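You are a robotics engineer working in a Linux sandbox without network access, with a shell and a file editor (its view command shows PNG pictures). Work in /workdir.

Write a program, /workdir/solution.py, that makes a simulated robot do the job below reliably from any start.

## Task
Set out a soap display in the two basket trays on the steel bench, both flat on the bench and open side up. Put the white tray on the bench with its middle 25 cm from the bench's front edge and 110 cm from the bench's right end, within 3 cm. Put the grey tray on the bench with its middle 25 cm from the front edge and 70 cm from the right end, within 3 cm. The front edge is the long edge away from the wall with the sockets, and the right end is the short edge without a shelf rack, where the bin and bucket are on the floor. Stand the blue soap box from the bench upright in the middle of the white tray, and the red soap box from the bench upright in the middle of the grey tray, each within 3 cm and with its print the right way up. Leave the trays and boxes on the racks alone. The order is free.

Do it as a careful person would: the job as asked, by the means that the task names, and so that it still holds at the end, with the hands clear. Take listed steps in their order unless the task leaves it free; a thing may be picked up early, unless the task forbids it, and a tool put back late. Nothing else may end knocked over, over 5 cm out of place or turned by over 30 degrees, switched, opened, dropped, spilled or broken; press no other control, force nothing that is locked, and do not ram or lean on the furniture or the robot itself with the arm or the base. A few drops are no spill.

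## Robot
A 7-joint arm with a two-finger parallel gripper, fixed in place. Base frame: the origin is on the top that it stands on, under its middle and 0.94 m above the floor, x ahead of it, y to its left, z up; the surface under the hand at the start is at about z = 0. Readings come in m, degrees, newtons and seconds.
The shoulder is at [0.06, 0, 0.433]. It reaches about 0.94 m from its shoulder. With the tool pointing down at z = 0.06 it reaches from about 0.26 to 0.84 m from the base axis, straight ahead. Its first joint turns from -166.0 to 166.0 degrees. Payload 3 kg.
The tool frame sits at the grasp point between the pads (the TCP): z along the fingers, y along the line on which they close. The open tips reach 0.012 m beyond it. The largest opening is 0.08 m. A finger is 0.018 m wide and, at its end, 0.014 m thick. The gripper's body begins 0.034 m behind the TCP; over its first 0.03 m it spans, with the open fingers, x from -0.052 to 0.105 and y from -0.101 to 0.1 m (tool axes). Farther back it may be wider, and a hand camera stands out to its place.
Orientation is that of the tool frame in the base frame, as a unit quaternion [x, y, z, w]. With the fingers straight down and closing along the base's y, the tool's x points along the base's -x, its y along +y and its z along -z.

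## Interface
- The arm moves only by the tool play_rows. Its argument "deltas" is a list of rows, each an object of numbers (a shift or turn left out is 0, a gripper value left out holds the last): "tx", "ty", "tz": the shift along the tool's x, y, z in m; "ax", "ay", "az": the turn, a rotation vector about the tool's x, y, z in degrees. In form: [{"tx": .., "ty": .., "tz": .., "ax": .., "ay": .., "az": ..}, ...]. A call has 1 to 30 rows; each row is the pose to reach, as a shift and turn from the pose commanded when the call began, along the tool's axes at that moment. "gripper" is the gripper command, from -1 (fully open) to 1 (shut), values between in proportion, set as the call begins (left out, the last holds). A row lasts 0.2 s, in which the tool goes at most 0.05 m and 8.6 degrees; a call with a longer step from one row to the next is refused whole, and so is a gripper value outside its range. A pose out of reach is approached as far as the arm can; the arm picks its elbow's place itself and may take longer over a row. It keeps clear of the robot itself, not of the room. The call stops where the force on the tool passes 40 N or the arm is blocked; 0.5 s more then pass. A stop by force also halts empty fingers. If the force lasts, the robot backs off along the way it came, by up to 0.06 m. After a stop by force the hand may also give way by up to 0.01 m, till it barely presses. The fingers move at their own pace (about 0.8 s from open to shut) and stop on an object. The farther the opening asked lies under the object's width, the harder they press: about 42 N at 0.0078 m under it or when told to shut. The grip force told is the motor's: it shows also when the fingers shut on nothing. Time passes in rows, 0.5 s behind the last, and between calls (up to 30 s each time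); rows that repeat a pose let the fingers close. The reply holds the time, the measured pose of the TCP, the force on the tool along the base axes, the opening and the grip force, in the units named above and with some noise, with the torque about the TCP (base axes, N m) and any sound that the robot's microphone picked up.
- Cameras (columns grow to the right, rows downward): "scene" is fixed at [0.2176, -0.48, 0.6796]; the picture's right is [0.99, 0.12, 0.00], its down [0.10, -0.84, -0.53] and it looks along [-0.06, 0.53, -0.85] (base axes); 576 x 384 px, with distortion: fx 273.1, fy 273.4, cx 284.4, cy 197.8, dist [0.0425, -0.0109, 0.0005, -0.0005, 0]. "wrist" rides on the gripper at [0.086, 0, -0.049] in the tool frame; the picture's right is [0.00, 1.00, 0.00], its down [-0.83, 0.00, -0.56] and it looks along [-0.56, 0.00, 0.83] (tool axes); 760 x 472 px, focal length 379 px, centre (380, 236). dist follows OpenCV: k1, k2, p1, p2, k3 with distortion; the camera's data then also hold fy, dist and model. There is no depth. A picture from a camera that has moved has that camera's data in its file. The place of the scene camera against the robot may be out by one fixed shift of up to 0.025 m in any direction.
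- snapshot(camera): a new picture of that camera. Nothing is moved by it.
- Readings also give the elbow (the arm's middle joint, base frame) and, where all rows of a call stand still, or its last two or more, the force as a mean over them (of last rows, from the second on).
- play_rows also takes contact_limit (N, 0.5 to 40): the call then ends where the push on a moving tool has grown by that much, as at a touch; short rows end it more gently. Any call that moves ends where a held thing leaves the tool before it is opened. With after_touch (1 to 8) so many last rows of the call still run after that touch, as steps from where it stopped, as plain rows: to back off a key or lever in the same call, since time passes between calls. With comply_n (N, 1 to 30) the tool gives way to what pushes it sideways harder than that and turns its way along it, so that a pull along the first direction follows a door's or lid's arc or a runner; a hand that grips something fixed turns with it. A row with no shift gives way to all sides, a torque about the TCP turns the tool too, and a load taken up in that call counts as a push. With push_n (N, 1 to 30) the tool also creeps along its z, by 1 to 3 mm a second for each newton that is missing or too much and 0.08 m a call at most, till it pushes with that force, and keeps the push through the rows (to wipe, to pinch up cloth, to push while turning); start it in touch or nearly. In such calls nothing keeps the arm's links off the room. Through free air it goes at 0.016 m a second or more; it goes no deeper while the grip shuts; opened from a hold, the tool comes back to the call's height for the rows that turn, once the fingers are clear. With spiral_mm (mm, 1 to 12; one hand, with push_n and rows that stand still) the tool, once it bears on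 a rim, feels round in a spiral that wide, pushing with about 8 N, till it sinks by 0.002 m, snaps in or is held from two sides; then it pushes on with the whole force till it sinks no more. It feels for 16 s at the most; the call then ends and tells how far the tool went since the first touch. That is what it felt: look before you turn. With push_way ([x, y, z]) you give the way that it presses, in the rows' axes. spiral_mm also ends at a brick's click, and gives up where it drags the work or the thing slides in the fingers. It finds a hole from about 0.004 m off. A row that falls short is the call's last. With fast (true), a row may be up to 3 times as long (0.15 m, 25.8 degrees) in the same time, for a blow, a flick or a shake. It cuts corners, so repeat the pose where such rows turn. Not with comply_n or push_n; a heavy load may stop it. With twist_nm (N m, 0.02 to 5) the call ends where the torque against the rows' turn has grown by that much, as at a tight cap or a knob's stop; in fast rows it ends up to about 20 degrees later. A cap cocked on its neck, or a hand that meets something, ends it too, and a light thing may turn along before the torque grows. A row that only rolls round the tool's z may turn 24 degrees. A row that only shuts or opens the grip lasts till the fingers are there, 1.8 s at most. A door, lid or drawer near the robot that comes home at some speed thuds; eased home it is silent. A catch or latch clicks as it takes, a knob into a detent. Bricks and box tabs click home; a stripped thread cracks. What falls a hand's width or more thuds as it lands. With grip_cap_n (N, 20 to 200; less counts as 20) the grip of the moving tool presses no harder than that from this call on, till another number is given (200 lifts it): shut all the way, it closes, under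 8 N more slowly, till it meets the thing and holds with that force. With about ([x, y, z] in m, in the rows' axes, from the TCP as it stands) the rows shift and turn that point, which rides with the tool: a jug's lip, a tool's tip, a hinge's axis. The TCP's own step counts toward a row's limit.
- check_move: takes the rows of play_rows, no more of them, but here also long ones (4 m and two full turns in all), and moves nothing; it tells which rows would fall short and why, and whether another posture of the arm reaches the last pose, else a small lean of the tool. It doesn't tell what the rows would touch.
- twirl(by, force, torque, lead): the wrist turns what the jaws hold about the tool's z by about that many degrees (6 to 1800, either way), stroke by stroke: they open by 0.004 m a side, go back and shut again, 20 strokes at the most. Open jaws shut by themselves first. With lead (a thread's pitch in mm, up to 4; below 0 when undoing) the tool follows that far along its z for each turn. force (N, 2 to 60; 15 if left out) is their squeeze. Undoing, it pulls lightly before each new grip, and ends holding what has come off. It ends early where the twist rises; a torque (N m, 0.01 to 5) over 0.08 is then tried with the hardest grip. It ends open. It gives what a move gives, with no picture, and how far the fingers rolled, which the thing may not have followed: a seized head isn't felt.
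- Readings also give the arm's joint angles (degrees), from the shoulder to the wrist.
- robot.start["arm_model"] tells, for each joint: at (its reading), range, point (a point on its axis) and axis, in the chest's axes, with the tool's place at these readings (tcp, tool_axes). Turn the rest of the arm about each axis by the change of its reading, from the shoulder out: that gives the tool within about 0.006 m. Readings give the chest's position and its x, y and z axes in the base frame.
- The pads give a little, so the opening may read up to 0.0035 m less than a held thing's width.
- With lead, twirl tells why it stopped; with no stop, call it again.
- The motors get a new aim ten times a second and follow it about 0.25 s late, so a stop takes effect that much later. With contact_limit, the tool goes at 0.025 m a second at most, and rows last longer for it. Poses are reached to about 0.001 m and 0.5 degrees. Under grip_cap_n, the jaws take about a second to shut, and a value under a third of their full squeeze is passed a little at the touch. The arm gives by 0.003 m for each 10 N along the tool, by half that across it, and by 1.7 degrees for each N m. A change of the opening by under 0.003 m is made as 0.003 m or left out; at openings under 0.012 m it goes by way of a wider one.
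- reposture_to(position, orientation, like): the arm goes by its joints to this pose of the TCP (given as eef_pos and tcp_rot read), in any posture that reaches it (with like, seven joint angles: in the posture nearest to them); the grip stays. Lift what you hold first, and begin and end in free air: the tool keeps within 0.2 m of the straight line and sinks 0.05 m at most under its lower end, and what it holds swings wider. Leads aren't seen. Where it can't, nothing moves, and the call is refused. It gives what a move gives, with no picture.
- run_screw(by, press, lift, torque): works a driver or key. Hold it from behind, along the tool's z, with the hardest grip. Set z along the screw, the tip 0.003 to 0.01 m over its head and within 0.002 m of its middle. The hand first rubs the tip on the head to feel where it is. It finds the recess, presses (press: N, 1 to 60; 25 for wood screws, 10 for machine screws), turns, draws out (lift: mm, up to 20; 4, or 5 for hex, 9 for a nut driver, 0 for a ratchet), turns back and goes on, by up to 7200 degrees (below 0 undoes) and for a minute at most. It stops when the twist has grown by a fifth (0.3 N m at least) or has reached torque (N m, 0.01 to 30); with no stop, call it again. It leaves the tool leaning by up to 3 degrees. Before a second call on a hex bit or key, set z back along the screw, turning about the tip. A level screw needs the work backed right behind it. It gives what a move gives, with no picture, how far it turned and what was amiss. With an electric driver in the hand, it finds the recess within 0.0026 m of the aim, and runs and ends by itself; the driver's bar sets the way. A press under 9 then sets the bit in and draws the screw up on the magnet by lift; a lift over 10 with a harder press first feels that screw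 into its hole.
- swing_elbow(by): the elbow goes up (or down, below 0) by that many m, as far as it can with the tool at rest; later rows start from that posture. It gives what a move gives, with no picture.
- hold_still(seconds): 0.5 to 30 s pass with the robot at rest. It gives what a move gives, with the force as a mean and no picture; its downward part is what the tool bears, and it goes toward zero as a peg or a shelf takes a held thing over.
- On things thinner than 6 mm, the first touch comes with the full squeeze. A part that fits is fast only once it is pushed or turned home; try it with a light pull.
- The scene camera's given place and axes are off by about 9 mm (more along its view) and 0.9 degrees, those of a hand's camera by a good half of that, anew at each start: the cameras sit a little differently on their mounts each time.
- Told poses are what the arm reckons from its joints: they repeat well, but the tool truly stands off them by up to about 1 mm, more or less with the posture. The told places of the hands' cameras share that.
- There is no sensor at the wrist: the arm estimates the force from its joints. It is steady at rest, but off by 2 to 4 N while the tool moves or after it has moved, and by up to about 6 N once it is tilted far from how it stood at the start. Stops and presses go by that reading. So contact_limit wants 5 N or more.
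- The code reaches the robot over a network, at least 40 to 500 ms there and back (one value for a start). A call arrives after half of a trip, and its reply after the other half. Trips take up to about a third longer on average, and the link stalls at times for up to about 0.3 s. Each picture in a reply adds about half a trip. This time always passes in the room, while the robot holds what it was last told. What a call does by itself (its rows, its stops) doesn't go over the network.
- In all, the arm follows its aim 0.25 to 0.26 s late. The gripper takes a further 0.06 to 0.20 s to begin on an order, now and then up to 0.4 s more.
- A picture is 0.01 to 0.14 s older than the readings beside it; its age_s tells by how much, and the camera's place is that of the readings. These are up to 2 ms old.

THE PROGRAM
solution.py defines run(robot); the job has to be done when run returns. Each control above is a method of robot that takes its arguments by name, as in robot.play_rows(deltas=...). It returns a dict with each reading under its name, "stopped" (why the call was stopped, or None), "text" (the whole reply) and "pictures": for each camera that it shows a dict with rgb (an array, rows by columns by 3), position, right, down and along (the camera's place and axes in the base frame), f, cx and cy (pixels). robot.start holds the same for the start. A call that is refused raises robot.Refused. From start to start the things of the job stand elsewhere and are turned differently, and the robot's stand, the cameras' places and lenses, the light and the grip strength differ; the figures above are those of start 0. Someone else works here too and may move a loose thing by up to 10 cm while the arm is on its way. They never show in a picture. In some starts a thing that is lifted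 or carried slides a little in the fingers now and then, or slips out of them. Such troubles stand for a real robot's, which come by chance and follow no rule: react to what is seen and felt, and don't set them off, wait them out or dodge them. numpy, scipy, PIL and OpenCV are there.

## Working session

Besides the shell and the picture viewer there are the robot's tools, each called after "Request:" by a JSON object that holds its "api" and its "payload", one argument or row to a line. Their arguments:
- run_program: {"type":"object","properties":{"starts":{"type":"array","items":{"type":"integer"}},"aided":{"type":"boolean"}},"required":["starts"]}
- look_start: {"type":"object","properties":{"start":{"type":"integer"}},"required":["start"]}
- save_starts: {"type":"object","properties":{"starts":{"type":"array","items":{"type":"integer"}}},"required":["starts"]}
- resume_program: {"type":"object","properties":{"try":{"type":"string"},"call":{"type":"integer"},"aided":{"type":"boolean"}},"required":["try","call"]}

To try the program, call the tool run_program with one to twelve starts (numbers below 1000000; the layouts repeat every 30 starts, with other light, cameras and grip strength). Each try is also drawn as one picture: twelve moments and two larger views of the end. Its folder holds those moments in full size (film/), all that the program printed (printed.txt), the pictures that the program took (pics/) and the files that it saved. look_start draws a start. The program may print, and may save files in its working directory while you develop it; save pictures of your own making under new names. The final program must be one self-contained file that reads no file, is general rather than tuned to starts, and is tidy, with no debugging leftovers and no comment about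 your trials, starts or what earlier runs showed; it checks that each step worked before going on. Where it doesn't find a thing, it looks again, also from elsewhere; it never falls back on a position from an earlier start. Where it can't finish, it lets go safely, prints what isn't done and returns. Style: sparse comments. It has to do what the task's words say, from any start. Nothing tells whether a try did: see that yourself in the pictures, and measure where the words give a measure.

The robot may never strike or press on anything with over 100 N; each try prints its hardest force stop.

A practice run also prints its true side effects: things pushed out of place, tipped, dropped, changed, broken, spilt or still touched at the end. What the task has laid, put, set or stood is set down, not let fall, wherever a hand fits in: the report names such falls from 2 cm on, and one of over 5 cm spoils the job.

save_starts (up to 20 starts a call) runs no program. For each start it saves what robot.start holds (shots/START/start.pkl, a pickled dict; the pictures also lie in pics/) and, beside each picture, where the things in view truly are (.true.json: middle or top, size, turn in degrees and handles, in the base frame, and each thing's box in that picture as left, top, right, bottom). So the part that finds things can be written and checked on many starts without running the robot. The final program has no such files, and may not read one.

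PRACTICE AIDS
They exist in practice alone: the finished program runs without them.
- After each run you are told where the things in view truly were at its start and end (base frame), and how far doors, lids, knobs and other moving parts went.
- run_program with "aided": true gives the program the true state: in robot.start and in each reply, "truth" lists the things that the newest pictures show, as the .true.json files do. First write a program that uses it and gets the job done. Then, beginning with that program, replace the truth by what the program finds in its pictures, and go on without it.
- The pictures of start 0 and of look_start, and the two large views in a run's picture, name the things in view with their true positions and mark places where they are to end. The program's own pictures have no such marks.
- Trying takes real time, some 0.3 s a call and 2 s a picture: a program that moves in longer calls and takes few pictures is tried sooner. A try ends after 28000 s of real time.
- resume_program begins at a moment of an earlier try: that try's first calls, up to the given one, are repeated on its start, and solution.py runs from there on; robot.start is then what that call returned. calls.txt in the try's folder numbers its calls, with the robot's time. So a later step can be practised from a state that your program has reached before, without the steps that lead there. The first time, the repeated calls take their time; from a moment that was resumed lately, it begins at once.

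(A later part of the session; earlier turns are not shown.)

```bash
cd /workdir && ls . parts dev runs && cat parts/a_head.py parts/b_vision.py
```

```text
.:
dev
parts
pics
runs
shots
solution.py
start0
view

dev:
_all.py
build.sh
lib.py
mont.py
montage.py
t1.py
t2.py
t3.py
t4.py
t5.py
t6.py
t7.py
t8.py
v0.py

parts:
a_head.py
b_vision.py
c_bench.py
d_arm.py
e_plan.py
f_job.py
z_debug.py

runs:
002_start1
004_start0
005_start0
005_start1
005_start10
005_start11
005_start24
005_start7
006_start0
006_start1
007_start10
007_start2
007_start24
007_start3
007_start4
007_start5
007_start6
007_start7
007_start8
007_start9
"""Soap display: stand each soap box in its tray, then slide the trays to their places on the bench."""
import itertools
from dataclasses import dataclass, replace

import cv2
import numpy as np
from scipy.optimize import least_squares
from scipy.spatial.transform import Rotation

# The job: tray middles as (from the right end, from the front edge), and the box that each one gets.
PLACES = {"white": (1.10, 0.25), "grey": (0.70, 0.25)}
BOX_OF = {"white": "blue", "grey": "red"}

BOX_HALF = np.array([0.065, 0.030, 0.0375])
TRAY_HALF = np.array([0.177, 0.147])
TRAY_CORNER = 0.048
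RIM_Z, HANDLE_Z, TRAY_FLOOR_Z = 0.063, 0.077, 0.003
FLOOR_Z = -0.94

SHOULDER = np.array([0.06, 0.0, 0.433])
UP = np.array([0.0, 0.0, 1.0])
TOOL_DOWN = np.diag([-1.0, 1.0, -1.0])
STAND_MIDDLE, STAND_HALF, STAND_TOP = np.array([-0.025, 0.0]), np.array([0.175, 0.132]), 0.1

ANY_WAY = np.eye(6)
ON_THE_FLAT = ANY_WAY[[0, 1, 5]]


class Trouble(Exception):
    """The job cannot go on."""


# ---------------------------------------------------------------- geometry

def turn(axis, degrees):
    c, s = np.cos(np.radians(degrees)), np.sin(np.radians(degrees))
    i, j = {"x": (1, 2), "y": (2, 0), "z": (0, 1)}[axis]
    R = np.eye(3)
    R[i, i], R[i, j], R[j, i], R[j, j] = c, -s, s, c
    return R


def wrap(degrees, period=360.0):
    return (degrees + period / 2) % period - period / 2


def heading(v):
    return float(np.degrees(np.arctan2(v[1], v[0])))


def unit(v):
    return v / (np.linalg.norm(v, axis=-1, keepdims=True) + 1e-12)


def at_height(p, z):
    return np.array([p[0], p[1], z])


def flat_distance(a, b):
    return float(np.hypot(a[0] - b[0], a[1] - b[1]))


def angle_between(Ra, Rb):
    return float(np.degrees(Rotation.from_matrix(Ra.T @ Rb).magnitude()))


def rounded_distance(xy, half, radius):
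    """Signed distance from a rounded rectangle round the origin."""
    q = np.abs(xy) - half + radius
    return np.linalg.norm(np.maximum(q, 0), axis=-1) + np.minimum(q.max(axis=-1), 0) - radius


def tray_rim(step=0.008):
    """Points and tangents of the rim's outer edge, with the raised handle at each end."""
    a, b = TRAY_HALF - TRAY_CORNER
    arc = np.linspace(0, np.pi / 2, 10)[1:-1]
    side = np.linspace(0, b, round(b / step))[1:]
    quarter = np.vstack([np.c_[np.full(len(side), TRAY_HALF[0]), side],
                         np.c_[a + TRAY_CORNER * np.cos(arc), b + TRAY_CORNER * np.sin(arc)],
                         np.c_[np.linspace(a, step / 2, round(a / step)), np.full(round(a / step), TRAY_HALF[1])]])
    half = np.vstack([[[TRAY_HALF[0], 0]], quarter, quarter[::-1] * [-1, 1]])
    xy = np.vstack([half, -half])
    bulge = np.cos(np.pi / 2 * np.minimum(np.abs(xy[:, 1]) / 0.082, 1)) ** 1.2
    points = np.c_[xy[:, 0] + np.sign(xy[:, 0]) * 0.004 * bulge, xy[:, 1], RIM_Z + (HANDLE_Z - RIM_Z) * bulge]
    return points, unit(np.roll(points, -1, 0) - np.roll(points, 1, 0))


def box_edges(step=0.005):
    """Points and tangents of a box's edges, and the normals of the two faces that meet there."""
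    points, tangents, normals = [], [], []
    for k, si, sj in itertools.product(range(3), (-1, 1), (-1, 1)):
        along, ni, nj = np.eye(3)[k], si * np.eye(3)[(k + 1) % 3], sj * np.eye(3)[(k + 2) % 3]
        span = BOX_HALF[k] - 0.004
        for t in np.linspace(-span, span, round(2 * span / step)):
            points.append((ni + nj) * (BOX_HALF - 0.0003) + t * along)
            tangents.append(along)
            normals.append((ni, nj))
    return np.array(points), np.array(tangents), np.array(normals)


RIM_POINTS, RIM_TANGENTS = tray_rim()
EDGE_POINTS, EDGE_TANGENTS, EDGE_NORMALS = box_edges()


@dataclass
class Body:
    p: np.ndarray
    R: np.ndarray
    quality: float = 0.0

    @property
    def yaw(self):
        return heading(self.R[:, 0])

    def world(self, points):
        return np.asarray(points) @ self.R.T + self.p

    def local(self, points):
        return (np.asarray(points) - self.p) @ self.R

    def placed(self, xy, yaw):
        return replace(self, p=at_height(xy, self.p[2]), R=turn("z", yaw - self.yaw) @ self.R)

    def nudged(self, step):
        """Moved by a shift and a rotation vector (radians), both along the base's axes."""
        return replace(self, p=self.p + step[:3], R=Rotation.from_rotvec(step[3:]).as_matrix() @ self.R)


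@dataclass
class Edge(Body):
    """A stretch of the bench's front edge, along x, with the bench on its +y side."""
    span: tuple = (-1.0, 1.0)

    def outline(self, eye):
        x = np.arange(*self.span, 0.01)
        return self.world(np.c_[x, 0 * x, 0 * x]), np.tile(self.R[:, 0], (len(x), 1))


class Bench(Edge):
    """Origin at the front right corner, x to the right, y toward the wall."""

    def outline(self, eye):
        front, along = super().outline(eye)
        y = np.arange(0.02, 0.7, 0.005)
        return (np.vstack([front, self.world(np.c_[0 * y, y, 0 * y])]),
                np.vstack([along, np.tile(self.R[:, 1], (len(y), 1))]))

    def goal(self, colour):
        from_end, from_front = PLACES[colour]
        return Tray(self.world([-from_end, from_front, 0.0]), self.R)


class Tray(Body):
    def outline(self, eye):
        return self.world(RIM_POINTS), RIM_TANGENTS @ self.R.T

    def distance(self, points):
        return rounded_distance(self.local(points)[..., :2], TRAY_HALF, TRAY_CORNER)


class Box(Body):
    """x along its length, y toward its back, z toward its printed top."""

    def outline(self, eye):
        facing = np.einsum("nkc,nc->nk", EDGE_NORMALS, unit(self.local(eye) - EDGE_POINTS))
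        seen = facing.max(axis=1) > 0.05
        return self.world(EDGE_POINTS[seen]), EDGE_TANGENTS[seen] @ self.R.T

    def distance(self, points):
        return rounded_distance(self.local(points), BOX_HALF, 0.0)

    def hides(self, points, eye):
        start, ray = self.local(eye), self.local(points) - self.local(eye)
        ends = (np.array([-1, 1])[:, None, None] * (BOX_HALF + 0.003) - start) / (ray + 1e-12)
        enter, leave = ends.min(axis=0).max(axis=1), ends.max(axis=0).min(axis=1)
        return (enter < leave) & (enter < 1)

    @property
    def top(self):
        return float(self.p[2] + np.abs(self.R[2]) @ BOX_HALF)


# ---------------------------------------------------------------- pictures

def sample(image, uv):
    uv = np.asarray(uv, np.float32)
    flat = uv.reshape(-1, uv.shape[-2], 2)
    out = cv2.remap(image, flat, None, cv2.INTER_LINEAR, borderMode=cv2.BORDER_CONSTANT)
    return out.reshape(uv.shape[:-1] + image.shape[2:])


def blur(image, sigma):
    return cv2.GaussianBlur(image, (0, 0), sigma)


class View:
    """A picture of the hand camera, with the camera's pose corrected by the calibration."""

    def __init__(self, picture, tcp, tool, gap):
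        self.rgb = picture["rgb"]
        self.f = picture["f"]
        self.centre = np.array([picture["cx"], picture["cy"]]) - 0.5
        axes = np.column_stack([picture["right"], picture["down"], picture["along"]])
        self.told = np.array(picture["position"], float), Rotation.from_matrix(axes).as_matrix()
        self.hand = tcp, tool, gap
        self.keypoints = None
        r, g, b = cv2.split(np.log(blur(self.rgb.astype(np.float32), 0.8) + 12))
        self.tone = cv2.merge([(r + g + b) / 3, 1.5 * blur(r - g, 0.8), 2.0 * blur(b - g, 0.8)])
        self.correct(np.zeros(6))
        self.mask_fingers(30)

    def correct(self, offset):
        p, R = self.told
        self.p, self.R = p + R @ offset[:3], R @ Rotation.from_rotvec(offset[3:]).as_matrix()

    def mask_fingers(self, margin):
        tcp, tool, gap = self.hand
        mask = np.zeros(self.rgb.shape[:2], np.uint8)
        mask[3:-3, 3:-3] = 1
        for side in (-1, 1):
            corners = [(x, side * (gap / 2 + y), z) for x in (-0.011, 0.011)
                       for y, z in ((-0.001, 0.013), (0.015, 0.013), (-0.001, -0.03), (0.027, -0.03))]
            hull = cv2.convexHull(self.project(np.array(corners) @ tool.T + tcp).astype(np.int32))
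            cv2.fillConvexPoly(mask, hull, 0)
            cv2.polylines(mask, [hull], True, 0, 2 * margin)
        self.mask = mask.astype(np.float32)

    def project(self, points):
        q = (np.asarray(points) - self.p) @ self.R
        return np.where(q[..., 2:] > 0.005, q[..., :2] / np.maximum(q[..., 2:], 0.005) * self.f + self.centre, -1e4)

    def shows(self, points):
        return sample(self.mask, self.project(points)) > 0.99

    def rays(self, uv):
        return unit(np.c_[(uv - self.centre) / self.f, np.ones(len(uv))] @ self.R.T)

    def paint(self, colour):
        """0 to 1: how red or blue each pixel is. Differences of linear light outlast white glare."""
        light = (blur(self.rgb.astype(np.float32), 1.0) / 255) ** 2.2
        coarse = light[::4, ::4] + 1e-4
        r, g, b = cv2.split(light / np.median(coarse / coarse[..., 1:2], axis=(0, 1)).clip(0.8, 1.25) ** 0.7)
        excess = r - np.maximum(g, b) if colour == "red" else b - np.maximum(g, r)
        return np.clip((excess / (np.minimum(g, 0.1) + 0.004) - 0.55) / 0.6, 0, 1).astype(np.float32)

    def features(self):
        if self.keypoints is None:
            grey = cv2.createCLAHE(2.0, (4, 4)).apply(cv2.cvtColor(self.rgb, cv2.COLOR_RGB2GRAY))
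            sift = cv2.SIFT_create(1500, contrastThreshold=0.02, enable_precise_upscale=True)
            keys, codes = sift.detectAndCompute(grey, self.mask.astype(np.uint8))
            if len(keys) < 2:
                self.keypoints = np.zeros((2, 2)), np.zeros((2, 128), np.float32)
            else:
                self.keypoints = np.array([k.pt for k in keys]), np.sqrt(codes / codes.sum(1, keepdims=True))
        return self.keypoints


def find_edges(view, points, tangents, reach):
    """The best edge within `reach` pixels across each model point: its pixel, normal, strength and miss."""
    uv = view.project(points)
    along = unit(view.project(points + 0.001 * tangents) - uv)
    normal = along[:, ::-1] * [1, -1]
    steps = np.arange(-np.ceil(reach) - 2, np.ceil(reach) + 3)
    lines = uv[:, None] + steps[:, None] * normal[:, None]
    tone = sum(sample(view.tone, lines + t * along[:, None]) for t in (-1.5, 0, 1.5)) / 3
    slope = np.linalg.norm(tone[:, 2:] - tone[:, :-2], axis=2) / 2
    inner = slope[:, 1:-1]
    peaks = inner * ((inner >= slope[:, :-2]) & (inner >= slope[:, 2:]))
    k = np.argmax(np.sqrt(peaks) * np.exp(-0.5 * (steps[2:-2] / reach) ** 2), axis=1)
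    rows = np.arange(len(uv))
    a, b, c = (slope[rows, k + d] for d in range(3))
    miss = steps[2:-2][k] + np.clip(0.5 * (c - a) / np.maximum(2 * b - a - c, 1e-6), -0.5, 0.5)
    found = uv + miss[:, None] * normal
    before, after = (sample(view.tone, found + t * along) for t in (-2.0, 2.0))
    straight = np.linalg.norm(after - before, axis=1) / 4 < 0.35 * b
    return found, normal, np.clip(peaks[rows, k] / 0.02, 0, 1) * np.where(straight, 1.0, 0.1), miss


def match_outline(thing, view, reach, others=()):
    """Pairs the thing's visible outline (in its own frame) with edges up to `reach` metres off."""
    points, tangents = thing.outline(view.p)
    seen = view.shows(points)
    for other in others:
        seen &= ~other.hides(points, view.p)
    if seen.sum() < 8:
        return None
    points, tangents = points[seen], tangents[seen]
    scale = view.f / np.median(np.linalg.norm(points - view.p, axis=1))
    uv, normal, strength, miss = find_edges(view, points, tangents, max(2.0, reach * scale))
    return thing.local(points), uv, normal, strength, miss / max(1.0, 0.0007 * scale), seen.mean(), scale


def outline_error(thing, view, match):
    local, uv, normal, strength = match[:4]
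    return strength * np.sum((view.project(thing.world(local)) - uv) * normal, axis=1)


def fit(thing, views, others=(), freedom=ON_THE_FLAT, reaches=(0.008, 0.005, 0.003, 0.002)):
    """Pulls the thing's outline onto the edges in the views; quality is the share that they bear out."""
    probes = freedom * np.repeat([1e-4, 1e-3], 3)
    for reach in reaches:
        matches = [(v, m) for v in views if (m := match_outline(thing, v, reach, others))]
        if not matches:
            return replace(thing, quality=0.0)
        error, *moved = (np.concatenate([outline_error(t, v, m) for v, m in matches])
                         for t in [thing] + [thing.nudged(d) for d in probes])
        J = (np.array(moved) - error).T
        spread = np.concatenate([np.full(len(m[0]), max(0.6, 0.3 * reach * m[6])) for _, m in matches])
        step = np.zeros(len(probes))
        for _ in range(5):
            weight = 1 / (spread ** 2 + (error + J @ step) ** 2)
            step = -np.linalg.solve(J.T @ (J * weight[:, None]) + 1e-4 * np.eye(len(step)), J.T @ (weight * error))
        thing = thing.nudged(step @ probes)
    matches = [m for v in views if (m := match_outline(thing, v, 0.002, others))]
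    if not matches:
        return replace(thing, quality=0.0)
    support = np.concatenate([m[3] * (np.abs(m[4]) < 1.5) for m in matches])
    return replace(thing, quality=float(support.mean() * min(1.0, max(m[5] for m in matches) / 0.6)))


# ---------------------------------------------------------------- hand camera calibration

def epipolar(a, b, uv_a, uv_b):
    """How far (pixels) matched rays miss each other, and the height at which they meet."""
    ra, rb, base = a.rays(uv_a), b.rays(uv_b), b.p - a.p
    na, nb = np.cross(base, ra), np.cross(base, rb)
    error = a.f * np.sum(na * rb, axis=1) / np.sqrt(np.sum(na ** 2 + nb ** 2, axis=1) + 1e-12)
    cosine = np.sum(ra * rb, axis=1)
    depth = (ra @ base - cosine * (rb @ base)) / (1 - cosine ** 2 + 1e-9)
    return error, a.p[2] + ra[:, 2] * depth


def calibrate(views, things=(), offset=np.zeros(6)):
    """The camera's offset on its mount, from features seen in several views and from outlines of known size."""
    pairs = []
    for a, b in itertools.combinations(views, 2):
        (uv_a, code_a), (uv_b, code_b) = a.features(), b.features()
        good = np.array([(m.queryIdx, m.trainIdx) for m, n in cv2.BFMatcher().knnMatch(code_a, code_b, k=2)
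                         if m.distance < 0.75 * n.distance], int).reshape(-1, 2)
        uv_a, uv_b = uv_a[good[:, 0]], uv_b[good[:, 1]]
        error, height = epipolar(a, b, uv_a, uv_b)
        keep = (np.abs(error) < 14) & (height > -0.06) & (height < 0.25)
        if keep.sum() >= 5:
            pairs.append((a, b, uv_a[keep], uv_b[keep]))
    units = np.r_[[0.004] * 3, [0.008] * 3, [0.004, 0.004, 0.02] * len(things)]
    x = np.r_[offset, np.zeros(3 * len(things))] / units

    def apply(x):
        for view in views:
            view.correct((x * units)[:6])
        return [t.nudged(d @ ON_THE_FLAT) for t, d in zip(things, (x * units)[6:].reshape(-1, 3))]

    def errors(x):
        moved = apply(x)
        return np.concatenate([0.5 * x] + [epipolar(*pair)[0] for pair in pairs]
                              + [0.5 * outline_error(moved[i], v, m) for i, v, m in matches])

    for spread, reach in ((3.0, 0.006), (1.0, 0.004), (0.5, 0.002)):
        matches = [(i, v, m) for i, t in enumerate(apply(x)) for v in views if (m := match_outline(t, v, reach))]
        x = least_squares(errors, x, loss="cauchy", f_scale=spread, max_nfev=15).x
    apply(x)
    return (x * units)[:6]


# ---------------------------------------------------------------- trays and boxes

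def plane_grid(frame, xs, ys, z):
    x, y = np.meshgrid(xs, ys)
    return frame.world(np.dstack([x, y, np.full_like(x, z)]))


def direction_field(views, grid):
    """Edge directions on a level plane as (cos 2a, sin 2a), scaled by clearness and averaged over the views."""
    field, count = np.zeros(grid.shape[:2] + (2,), np.float32), np.zeros(grid.shape[:2], np.float32)
    for view in views:
        uv = view.project(grid)
        seen = cv2.erode((sample(view.mask, uv) > 0.99).astype(np.float32), np.ones((5, 5)))
        tone = blur(sample(view.tone, uv), 0.7)
        gx, gy = cv2.Sobel(tone, -1, 1, 0, scale=1 / 8), cv2.Sobel(tone, -1, 0, 1, scale=1 / 8)
        xx, yy, xy = (gx * gx).sum(2), (gy * gy).sum(2), (gx * gy).sum(2)
        field += np.dstack([xx - yy, 2 * xy]) * (seen / (xx + yy + 0.025 ** 2))[..., None]
        count += seen
    return blur(field / np.maximum(count, 1)[..., None], 0.8)


def scan(field, outline, tangents, cell, yaws, bonus, count):
    """The best few (column, row, yaw) for a flat outline in a direction field."""
    radius = int(np.linalg.norm(outline[:, :2], axis=1).max() / cell) + 2
    scores = []
    for yaw in yaws:
        points, along = outline @ turn("z", yaw).T, tangents @ turn("z", yaw).T
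        col, row = (np.round(points[:, :2] / cell).astype(int) + radius).T
        double = 2 * np.arctan2(along[:, 1], along[:, 0])
        score = bonus.copy()
        for channel, weights in enumerate((-np.cos(double), -np.sin(double))):
            kernel = np.zeros((2 * radius + 1,) * 2, np.float32)
            np.add.at(kernel, (row, col), weights / len(outline))
            score += cv2.filter2D(field[..., channel], -1, kernel, borderType=cv2.BORDER_CONSTANT)
        scores.append(score)
    best, which = np.max(scores, axis=0), np.argmax(scores, axis=0)
    rows, cols = np.nonzero((best >= cv2.dilate(best, np.ones((7, 7)))) & (best > 0.08))
    order = np.argsort(-best[rows, cols])[:count]
    return [(cols[i], rows[i], yaws[which[rows[i], cols[i]]]) for i in order]


def find_trays(views, frame, half, boxes=()):
    """Trays whose middles lie within `half` of the frame's origin, the clearest first."""
    cell = 0.003
    xs, ys = (np.arange(-h - 0.22, h + 0.22, cell) for h in half)
    grid = plane_grid(frame, xs, ys, RIM_Z)
    inside = (np.abs(ys)[:, None] <= half[1]) & (np.abs(xs) <= half[0])
    peaks = scan(direction_field(views, grid), RIM_POINTS, RIM_TANGENTS, cell, np.arange(0, 180, 2.5),
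                 np.where(inside, 0, -1).astype(np.float32), 6)
    fits = [fit(Tray(at_height(grid[row, col], 0.0), turn("z", frame.yaw + yaw)), views, boxes)
            for col, row, yaw in peaks]
    trays = []
    for tray in sorted(fits, key=lambda t: -t.quality):
        if tray.quality > 0.5 and all(flat_distance(tray.p, t.p) > 0.24 for t in trays):
            trays.append(tray)
    return trays


def tray_brightness(tray, views):
    floor = plane_grid(tray, np.linspace(-0.12, 0.12, 13), np.linspace(-0.1, 0.1, 11), TRAY_FLOOR_Z).reshape(-1, 3)
    return float(np.median(np.concatenate([sample(v.tone, v.project(floor))[v.shows(floor), 0] for v in views])))


def find_box(views, colour, frame, half):
    """The upright box of that colour within `half` of the frame's origin, or None."""
    cell = 0.002
    xs, ys = (np.arange(-h - 0.08, h + 0.08, cell) for h in half)
    grid = plane_grid(frame, xs, ys, 2 * BOX_HALF[2] + 0.0015)
    paints = [v.paint(colour) for v in views]
    seen = sum(v.shows(grid).astype(np.float32) for v in views)
    paint = sum(sample(p * v.mask, v.project(grid)) for p, v in zip(paints, views)) / np.maximum(seen, 1)
    paint = blur(paint, 0.018 / cell)
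    lid = EDGE_NORMALS[..., 2].max(axis=1) > 0
    peaks = scan(direction_field(views, grid), EDGE_POINTS[lid], EDGE_TANGENTS[lid], cell, np.arange(0, 180, 4.0),
                 np.where(paint > 0.15, 0.4 * paint, -1).astype(np.float32), 5)
    fits = [fit(Box(at_height(grid[row, col], BOX_HALF[2] + 0.0015), turn("z", frame.yaw + yaw)), views)
            for col, row, yaw in peaks]
    return max(fits, key=lambda b: b.quality, default=None)
```

```bash
cd /workdir && cat parts/c_bench.py parts/d_arm.py parts/e_plan.py
```

```text
# ---------------------------------------------------------------- the bench

def floor_beyond(edge, views):
    """How well the views agree on what lies just beyond the edge, if it is taken to be the floor."""
    grid = plane_grid(edge, np.arange(edge.span[0] - 0.8, edge.span[1] + 0.8, 0.008),
                      np.arange(-1.4, 0.0, 0.008), FLOOR_Z)
    total, squares, count = np.zeros((3,) + grid.shape[:2])
    for view in views:
        crossing = edge.local(view.p + (grid - view.p) * view.p[2] / (view.p[2] - FLOOR_Z))
        seen = view.shows(grid) & (crossing[..., 1] < -0.01) & (crossing[..., 1] > -0.5)
        seen = cv2.erode(seen.astype(np.uint8), np.ones((11, 11)))
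        light = sample(view.tone, view.project(grid))[..., 0]
        detail = np.clip(blur(light, 1.2) - blur(light, 2.5), -0.01, 0.01) * seen
        total, squares, count = total + detail, squares + detail ** 2, count + seen
    return float(np.sum(total ** 2 - squares) / (np.sum((count - 1) * squares) + 0.002))


def find_front(views):
    """The longest straight edge at bench height that has the floor, and not the wall, beyond it."""
    cell = 0.007
    grid = plane_grid(Body(np.zeros(3), np.eye(3)), np.arange(-0.6, 1.4, cell), np.arange(-1.3, 1.3, cell), 0.0)
    field = direction_field(views, grid)
    strength = np.linalg.norm(field, axis=2)
    clear = strength > 0.2
    points, strength = grid[clear], strength[clear]
    normal = np.degrees(np.arctan2(field[clear, 1], field[clear, 0])) / 2
    lines = []
    for angle in np.arange(0, 360, 0.5):
        along = np.abs(wrap(normal - angle, 180)) < 8
        offset = points[along] @ turn("z", angle)[:, 0]
        votes, bins = np.histogram(offset, np.arange(0.0, 1.0, cell), weights=strength[along])
        votes = np.convolve(votes, [0.5, 1, 0.5], "same")
        lines.append((votes.max(), angle, bins[votes.argmax()] + cell / 2))
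    edges = []
    for votes, angle, offset in sorted(lines, reverse=True):
        if len(edges) < 4 and all(abs(wrap(angle - e.yaw + 90)) > 15 for _, e in edges):
            edge = Edge(turn("z", angle)[:, 0] * offset, turn("z", angle + 90))
            local = edge.local(points)
            on_it = (np.abs(local[:, 1]) < 1.5 * cell) & (np.abs(wrap(normal - angle, 180)) < 8)
            if on_it.sum() > 50:
                edge = replace(edge, span=tuple(np.percentile(local[on_it, 0], (1, 99))))
                edges.append((votes * np.clip(floor_beyond(edge, views), 0.03, 0.5), edge))
    if not edges:
        return None
    edge = fit(max(edges, key=lambda e: e[0])[1], views, reaches=(0.015, 0.008, 0.005, 0.003))
    return edge if edge.quality > 0.35 and np.ptp(edge.span) > 0.6 else None


def find_right_end(front, views):
    """The bench's frame, from where its bluish top gives way to wall and floor on the right; None if not in view."""
    cell = 0.005
    xs, ys = np.arange(-1.0, 2.0, cell), np.arange(-0.1, 0.65, cell)
    grid = plane_grid(front, xs, ys, 0.0)
    count = sum(v.shows(grid).astype(np.float32) for v in views)
    tone = sum(sample(v.tone, v.project(grid)) * v.shows(grid)[..., None] for v in views)
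    blueness = (tone[..., 2] / 2.0 - tone[..., 1] / 1.5) / np.maximum(count, 1)
    known = (count > 0) & (np.linalg.norm(grid, axis=2) > 0.25)
    known_front = known & (xs > front.span[0]) & (xs < front.span[1])
    inner, outer = known_front & (ys > 0.02)[:, None], known_front & (ys < -0.03)[:, None]
    if not inner.any() or not outer.any():
        return None
    top, floor = np.percentile(blueness[inner], 65), np.median(blueness[outer])
    known &= (ys > 0.02)[:, None]
    share = (blueness - floor) / max(top - floor, 0.03)
    is_top = np.clip((share - 0.55) * 5, -1, 1) * (known & (blueness < top + 0.25))
    end = np.argmax(np.cumsum(is_top.sum(axis=0)))
    if xs[end] < 0 or -is_top[:, end + 4:end + 24].sum() * cell ** 2 < 0.012:
        return None
    across = (np.maximum(direction_field(views, grid)[..., 0], 0) * known).sum(axis=0)
    end += np.argmax(across[end - 8:end + 9]) - 8
    bench = Bench(front.world([xs[end], 0, 0]), front.R, span=(front.span[0] - xs[end], -0.02))
    above = [v for v in views if bench.local(v.p)[1] > 0.02]
    return fit(bench, above or views) if across[end] * cell > 0.12 else None


# ---------------------------------------------------------------- the arm

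def tool_axes(facing, tilt=0.0):
    """Fingers down, the camera looking toward `facing`; tilt swings the fingertips that way."""
    return turn("z", facing) @ turn("y", -tilt) @ TOOL_DOWN


def azimuth(p):
    return heading(p - SHOULDER)


def in_reach(p, R):
    flange = p - 0.207 * R[:, 2] - SHOULDER
    along = flange @ R[:, 2]
    stretch = np.hypot(along, np.linalg.norm(flange - along * R[:, 2]) - 0.088)
    roll = wrap(heading(R[:, 1]) - 90 - azimuth(p))
    return 0.24 < stretch < 0.708 and flat_distance(flange, (0, 0)) > 0.2 and abs(roll) < 108


def blend(Ra, Rb, t):
    return Ra @ Rotation.from_rotvec(Rotation.from_matrix(Ra.T @ Rb).as_rotvec() * t).as_matrix()


def straight(start, end, step):
    (pa, Ra), (pb, Rb) = start, end
    n = int(max(np.linalg.norm(pb - pa) / step, angle_between(Ra, Rb) / min(7.5, 250 * step))) + 1
    return [(pa + (pb - pa) * t, blend(Ra, Rb, t)) for t in np.arange(1, n + 1) / n]


def swing(start, end, step):
    """Round the shoulder instead of across it, with the wrist rolling the way that stays within its range."""
    def polar(p, R):
        facing = heading(R[:, 1]) - 90
        numbers = [azimuth(p), flat_distance(p, SHOULDER), p[2], wrap(facing - azimuth(p))]
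        return np.array(numbers), turn("z", -facing) @ R

    def pose(t):
        angle, radius, z, roll = a + (b - a) * t
        return (at_height(SHOULDER + radius * turn("z", angle)[:, 0], z),
                turn("z", angle + roll) @ blend(lean_a, lean_b, t))

    (a, lean_a), (b, lean_b) = polar(*start), polar(*end)
    coarse = [pose(t) for t in np.linspace(0, 1, 9)]
    n = int(8 * max(max(np.linalg.norm(q - p) / step, angle_between(R, S) / 7.5)
                    for (p, R), (q, S) in zip(coarse, coarse[1:]))) + 1
    return [pose(t) for t in np.arange(1, n + 1) / n]


class Arm:
    def __init__(self, robot):
        self.robot = robot
        self.reading = robot.start
        self.camera_offset = None

    @property
    def pose(self):
        return np.array(self.reading["eef_pos"]), Rotation.from_quat(self.reading["tcp_rot"]).as_matrix()

    @property
    def gap(self):
        return self.reading["finger_gap"]

    def follow(self, poses, **options):
        """Runs through the poses and settles on the last. False if the call was stopped."""
        poses = poses + poses[-1:]
        while poses:
            p0, R0 = self.pose
            poses = straight(self.pose, poses[0], 0.048) + poses[1:]
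            rows = [np.r_[R0.T @ (p - p0), Rotation.from_matrix(R0.T @ R).as_rotvec(degrees=True)] for p, R in poses[:30]]
            deltas = [dict(zip(("tx", "ty", "tz", "ax", "ay", "az"), map(float, row))) for row in rows]
            self.reading = self.robot.play_rows(deltas=deltas, **options)
            if self.reading["stopped"]:
                return False
            if len(poses) > 30 and np.linalg.norm(self.pose[0] - poses[29][0]) > 0.03:
                return False
            poses = poses[30:]
        return True

    def line(self, p, R=None, step=0.04, **options):
        return self.follow(straight(self.pose, (p, self.pose[1] if R is None else R), step), **options)

    def rise(self, z):
        p = self.pose[0]
        return p[2] >= z or self.line(at_height(p, z))

    def travel(self, p, R, **options):
        """Up, over and down to a pose. True once there."""
        for _ in range(2):
            start = self.pose
            raised = at_height(start[0], max(start[0][2], 0.17)), start[1]
            over = at_height(p, max(p[2], 0.17)), R
            path = straight(start, raised, 0.04) + swing(raised, over, 0.044) + straight(over, (p, R), 0.025)
            if not self.follow(path, **options):
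                return False
            if np.linalg.norm(self.pose[0] - p) < 0.008 and angle_between(self.pose[1], R) < 3:
                return True
        return False

    def grip(self, opening):
        self.reading = self.robot.play_rows(deltas=[{}] * 5, gripper=gripper_value(opening))

    def look(self):
        self.reading = self.robot.play_rows(deltas=[{}])
        view = View(self.robot.snapshot(camera="wrist")["pictures"]["wrist"], *self.pose, self.gap)
        if self.camera_offset is not None:
            view.correct(self.camera_offset)
            view.mask_fingers(8)
        return view

    def look_from(self, angle, radius, z, roll, tilt):
        p = at_height(SHOULDER + radius * turn("z", angle)[:, 0], z)
        self.travel(p, tool_axes(angle + roll, tilt), gripper=-1)
        return self.look()


def gripper_value(opening):
    return float(np.clip(1 - opening / 0.04, -1, 1))


# ---------------------------------------------------------------- planning

@dataclass
class Scene:
    bench: Bench
    trays: dict
    boxes: dict

    def holds(self, colour, box):
        return self.trays[colour].distance(box.p) < -0.02

    def loose_boxes(self, colour):
        return [box for box in self.boxes.values() if not self.holds(colour, box)]

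    def with_tray(self, colour, tray):
        """The scene after that tray has been slid, with whatever stands in it."""
        old = self.trays[colour]
        boxes = {c: replace(b, p=tray.world(old.local(b.p)), R=tray.R @ old.R.T @ b.R) if self.holds(colour, b) else b
                 for c, b in self.boxes.items()}
        return Scene(self.bench, {**self.trays, colour: tray}, boxes)


@dataclass
class Step:
    """Take the box or the tray of a colour with the hand at `grip`, and bring the hand to `release`."""
    kind: str
    colour: str
    grip: tuple
    release: tuple
    opening: float
    cost: float
    target: Body = None


def stand_distance(points):
    return rounded_distance(points[..., :2] - STAND_MIDDLE, STAND_HALF, 0.0)


def hand_points(opening):
    """Outer points of the fingers, and of the hand's body with the camera, in the tool frame."""
    fingers = [(x, side * (opening / 2 + share * thickness), z) for side in (-1, 1) for x in (-0.009, 0.009)
               for z, thickness in ((0.012, 0.014), (0.0, 0.016), (-0.012, 0.02), (-0.024, 0.025)) for share in (0, 1)]
    body = [(x, y, -0.034) for x in (-0.028, 0.028) for y in np.linspace(-0.1, 0.1, 13)]
    camera = [(x, y, -0.035) for x in (-0.052, 0.07, 0.088, 0.105) for y in (-0.022, 0, 0.022)]
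    return np.array(fingers), np.array(body + camera)


def wall_gap(tray, points):
    """How far the points keep from a tray's slanted wall."""
    local = tray.local(points)
    top = np.where(np.abs(local[..., 1]) < 0.075, HANDLE_Z, RIM_Z)
    inset = np.clip(RIM_Z - local[..., 2], 0, None) * 0.33
    distance = tray.distance(points)
    return np.maximum(np.maximum(distance, -distance - inset - 0.004), local[..., 2] - top)


def clearance(points, trays, boxes):
    gaps = [points[..., 2], np.maximum(stand_distance(points), points[..., 2] - STAND_TOP)]
    return float(np.min(gaps + [wall_gap(t, points) for t in trays] + [b.distance(points) for b in boxes]))


def hand_clearance(pose, opening, trays, boxes):
    p, R = pose
    return clearance(np.vstack(hand_points(opening)) @ R.T + p, trays, boxes)


def grip_depth(tilt):
    """How far under a box's top the pads can go before the palm meets it."""
    return 0.034 * np.cos(np.radians(tilt)) - 0.03 * abs(np.sin(np.radians(tilt))) - 0.006


def plan_load(scene, colour):
    """The easiest way to carry a box to the middle of its tray, lined up with the tray if possible."""
    box, tray = scene.boxes[BOX_OF[colour]], scene.trays[colour]
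    trays, others = scene.trays.values(), [b for b in scene.boxes.values() if b is not box]
    aligned = box.yaw + wrap(tray.yaw - box.yaw, 180)
    outward = box.yaw + wrap(azimuth(tray.p) - box.yaw, 180)
    for (yaw, extra), tilt, flip in itertools.product(((aligned, 0), (outward, 3)), (0, 6, 12, 18, 24), (0, 180)):
        target = replace(box.placed(tray.p, yaw), p=at_height(tray.p, TRAY_FLOOR_Z + BOX_HALF[2]))
        grip, release = ((at_height(b.p, b.top - grip_depth(tilt)), tool_axes(b.yaw + flip, tilt)) for b in (box, target))
        if not (in_reach(*grip) and in_reach(*release)) or clearance(target.world(EDGE_POINTS) + 0.01 * UP, (), others) < 0.008:
            continue
        for opening, tight in ((0.08, 0), (0.07, 1.5)):
            if min(hand_clearance(pose, opening, trays, others) for pose in (grip, release)) > 0.004:
                return Step("load", colour, grip, release, opening, tilt / 8 + extra + tight, target)
    return None


def between(a, b, t):
    return a.placed(a.p + (b.p - a.p) * t, a.yaw + wrap(b.yaw - a.yaw) * t)


def tray_gaps(scene, colour, tray):
    """How much room a tray has toward each thing that it must not run into."""
    rim = tray.world(RIM_POINTS[::2])
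    gaps = [t.distance(rim).min() for c, t in scene.trays.items() if c != colour]
    gaps += [tray.distance(b.world(EDGE_POINTS[::4])).min() for b in scene.loose_boxes(colour)]
    return np.array(gaps + [stand_distance(rim).min()])


def rim_grips():
    """Where to pinch a tray, in its own frame: pose and cost. The long sides are best."""
    for side, flip in itertools.product((0, 180), (0, 180)):
        around = turn("z", side)
        for x in (0.0, -0.05, 0.05, -0.09, 0.09, -0.115, 0.115):
            yield around @ [x, TRAY_HALF[1] - 0.006, RIM_Z - 0.009], around @ tool_axes(flip), 3 * abs(x)
        for lean in (0, 18):
            yield (around @ [TRAY_HALF[0], 0, HANDLE_Z - 0.011],
                   around @ turn("y", lean) @ tool_axes(90 + flip), 1.0 + lean / 50)


def plan_slide(scene, colour, target):
    """A straight slide of a tray to the target, held by its rim; None if something is in the way."""
    tray = scene.trays[colour]
    target = tray.placed(target.p, tray.yaw + wrap(target.yaw - tray.yaw, 180))
    n = 2 + int(max(flat_distance(tray.p, target.p) / 0.03, abs(wrap(target.yaw - tray.yaw)) / 6))
    path = [between(tray, target, t) for t in np.linspace(0, 1, n)]
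    needed = np.minimum(0.012, tray_gaps(scene, colour, tray) - 0.002)
    if any((tray_gaps(scene, colour, t) < needed).any() for t in path[:0:-1]):
        return None
    others, loose = [t for c, t in scene.trays.items() if c != colour], scene.loose_boxes(colour)

    def effort(grip):
        return grip[2] + 0.5 * scene.bench.local(tray.world(grip[0]))[1]

    for grip in sorted(rim_grips(), key=effort):
        poses = [(t.world(grip[0]), t.R @ grip[1]) for t in path]
        if (in_reach(*poses[0]) and in_reach(*poses[-1])
                and hand_clearance(poses[0], 0.04, others, scene.boxes.values()) > 0.007
                and all(hand_clearance(pose, 0.04, others, loose) > 0.007 for pose in poses[1:])):
            cost = 1 + 3 * flat_distance(tray.p, target.p) + grip[2]
            return Step("slide", colour, poses[0], poses[-1], 0.04, cost, target)
    return None


def spare_places(scene, colour):
    """Where a tray may be put for a while: within the area that the trays cover now or at the end."""
    bench, tray = scene.bench, scene.trays[colour]
    goals = [bench.goal(c) for c in PLACES]
    covered = np.vstack([bench.local(t.world(RIM_POINTS)) for t in goals + list(scene.trays.values())])
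    low, high = covered.min(axis=0) - [0.04, 0.005, 1], covered.max(axis=0) + [0.04, 0.02, 1]
    shifts = (0.0, -0.03, 0.03, -0.06, 0.06, -0.09, 0.09, -0.13, 0.13, -0.18, 0.18)
    places = [bench.goal(colour)] + [tray.placed(tray.p + bench.R @ [dx, dy, 0], yaw)
                                     for dx, dy in itertools.product(shifts, shifts) for yaw in (bench.yaw, tray.yaw)]
    for place in sorted(places, key=lambda t: flat_distance(t.p, tray.p)):
        rim = bench.local(place.world(RIM_POINTS[::4]))
        if (rim > low).all() and (rim < high).all() and (tray_gaps(scene, colour, place) > 0.012).all():
            yield place


def with_preparation(scene, plan, good_enough):
    """The first step of the cheapest way to get `plan(scene)` done, after up to two slides that make room."""
    def after_slide(scene, colour, limit):
        best = None
        for place in spare_places(scene, colour):
            if 1 + 3 * flat_distance(place.p, scene.trays[colour].p) >= limit:
                break
            then = plan(scene.with_tray(colour, place))
            if then and then.cost + 1 < limit and (slide := plan_slide(scene, colour, place)):
                if slide.cost + then.cost < limit:
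                    limit = slide.cost + then.cost
                    best = replace(slide, cost=limit)
        return best

    best = plan(scene)
    if best and best.cost <= good_enough:
        return best
    for colour in PLACES:
        best = after_slide(scene, colour, best.cost if best else np.inf) or best
    if best:
        return best
    for first, second in itertools.permutations(PLACES):
        for place in list(spare_places(scene, first))[::-6]:
            if (slide := plan_slide(scene, first, place)) and after_slide(scene.with_tray(first, place), second, np.inf):
                return slide
    return None


def plan_finish(scene, colours):
    """The first of the slides that bring these trays to their places, in the order that is easiest."""
    options = []
    for order in itertools.permutations(colours):
        state, steps = scene, []
        for colour in order:
            if step := plan_slide(state, colour, scene.bench.goal(colour)):
                steps.append(step)
                state = state.with_tray(colour, step.target)
        if steps and len(steps) == len(order):
            options.append(replace(steps[0], cost=sum(s.cost for s in steps)))
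    return min(options, key=lambda s: s.cost, default=None)
```

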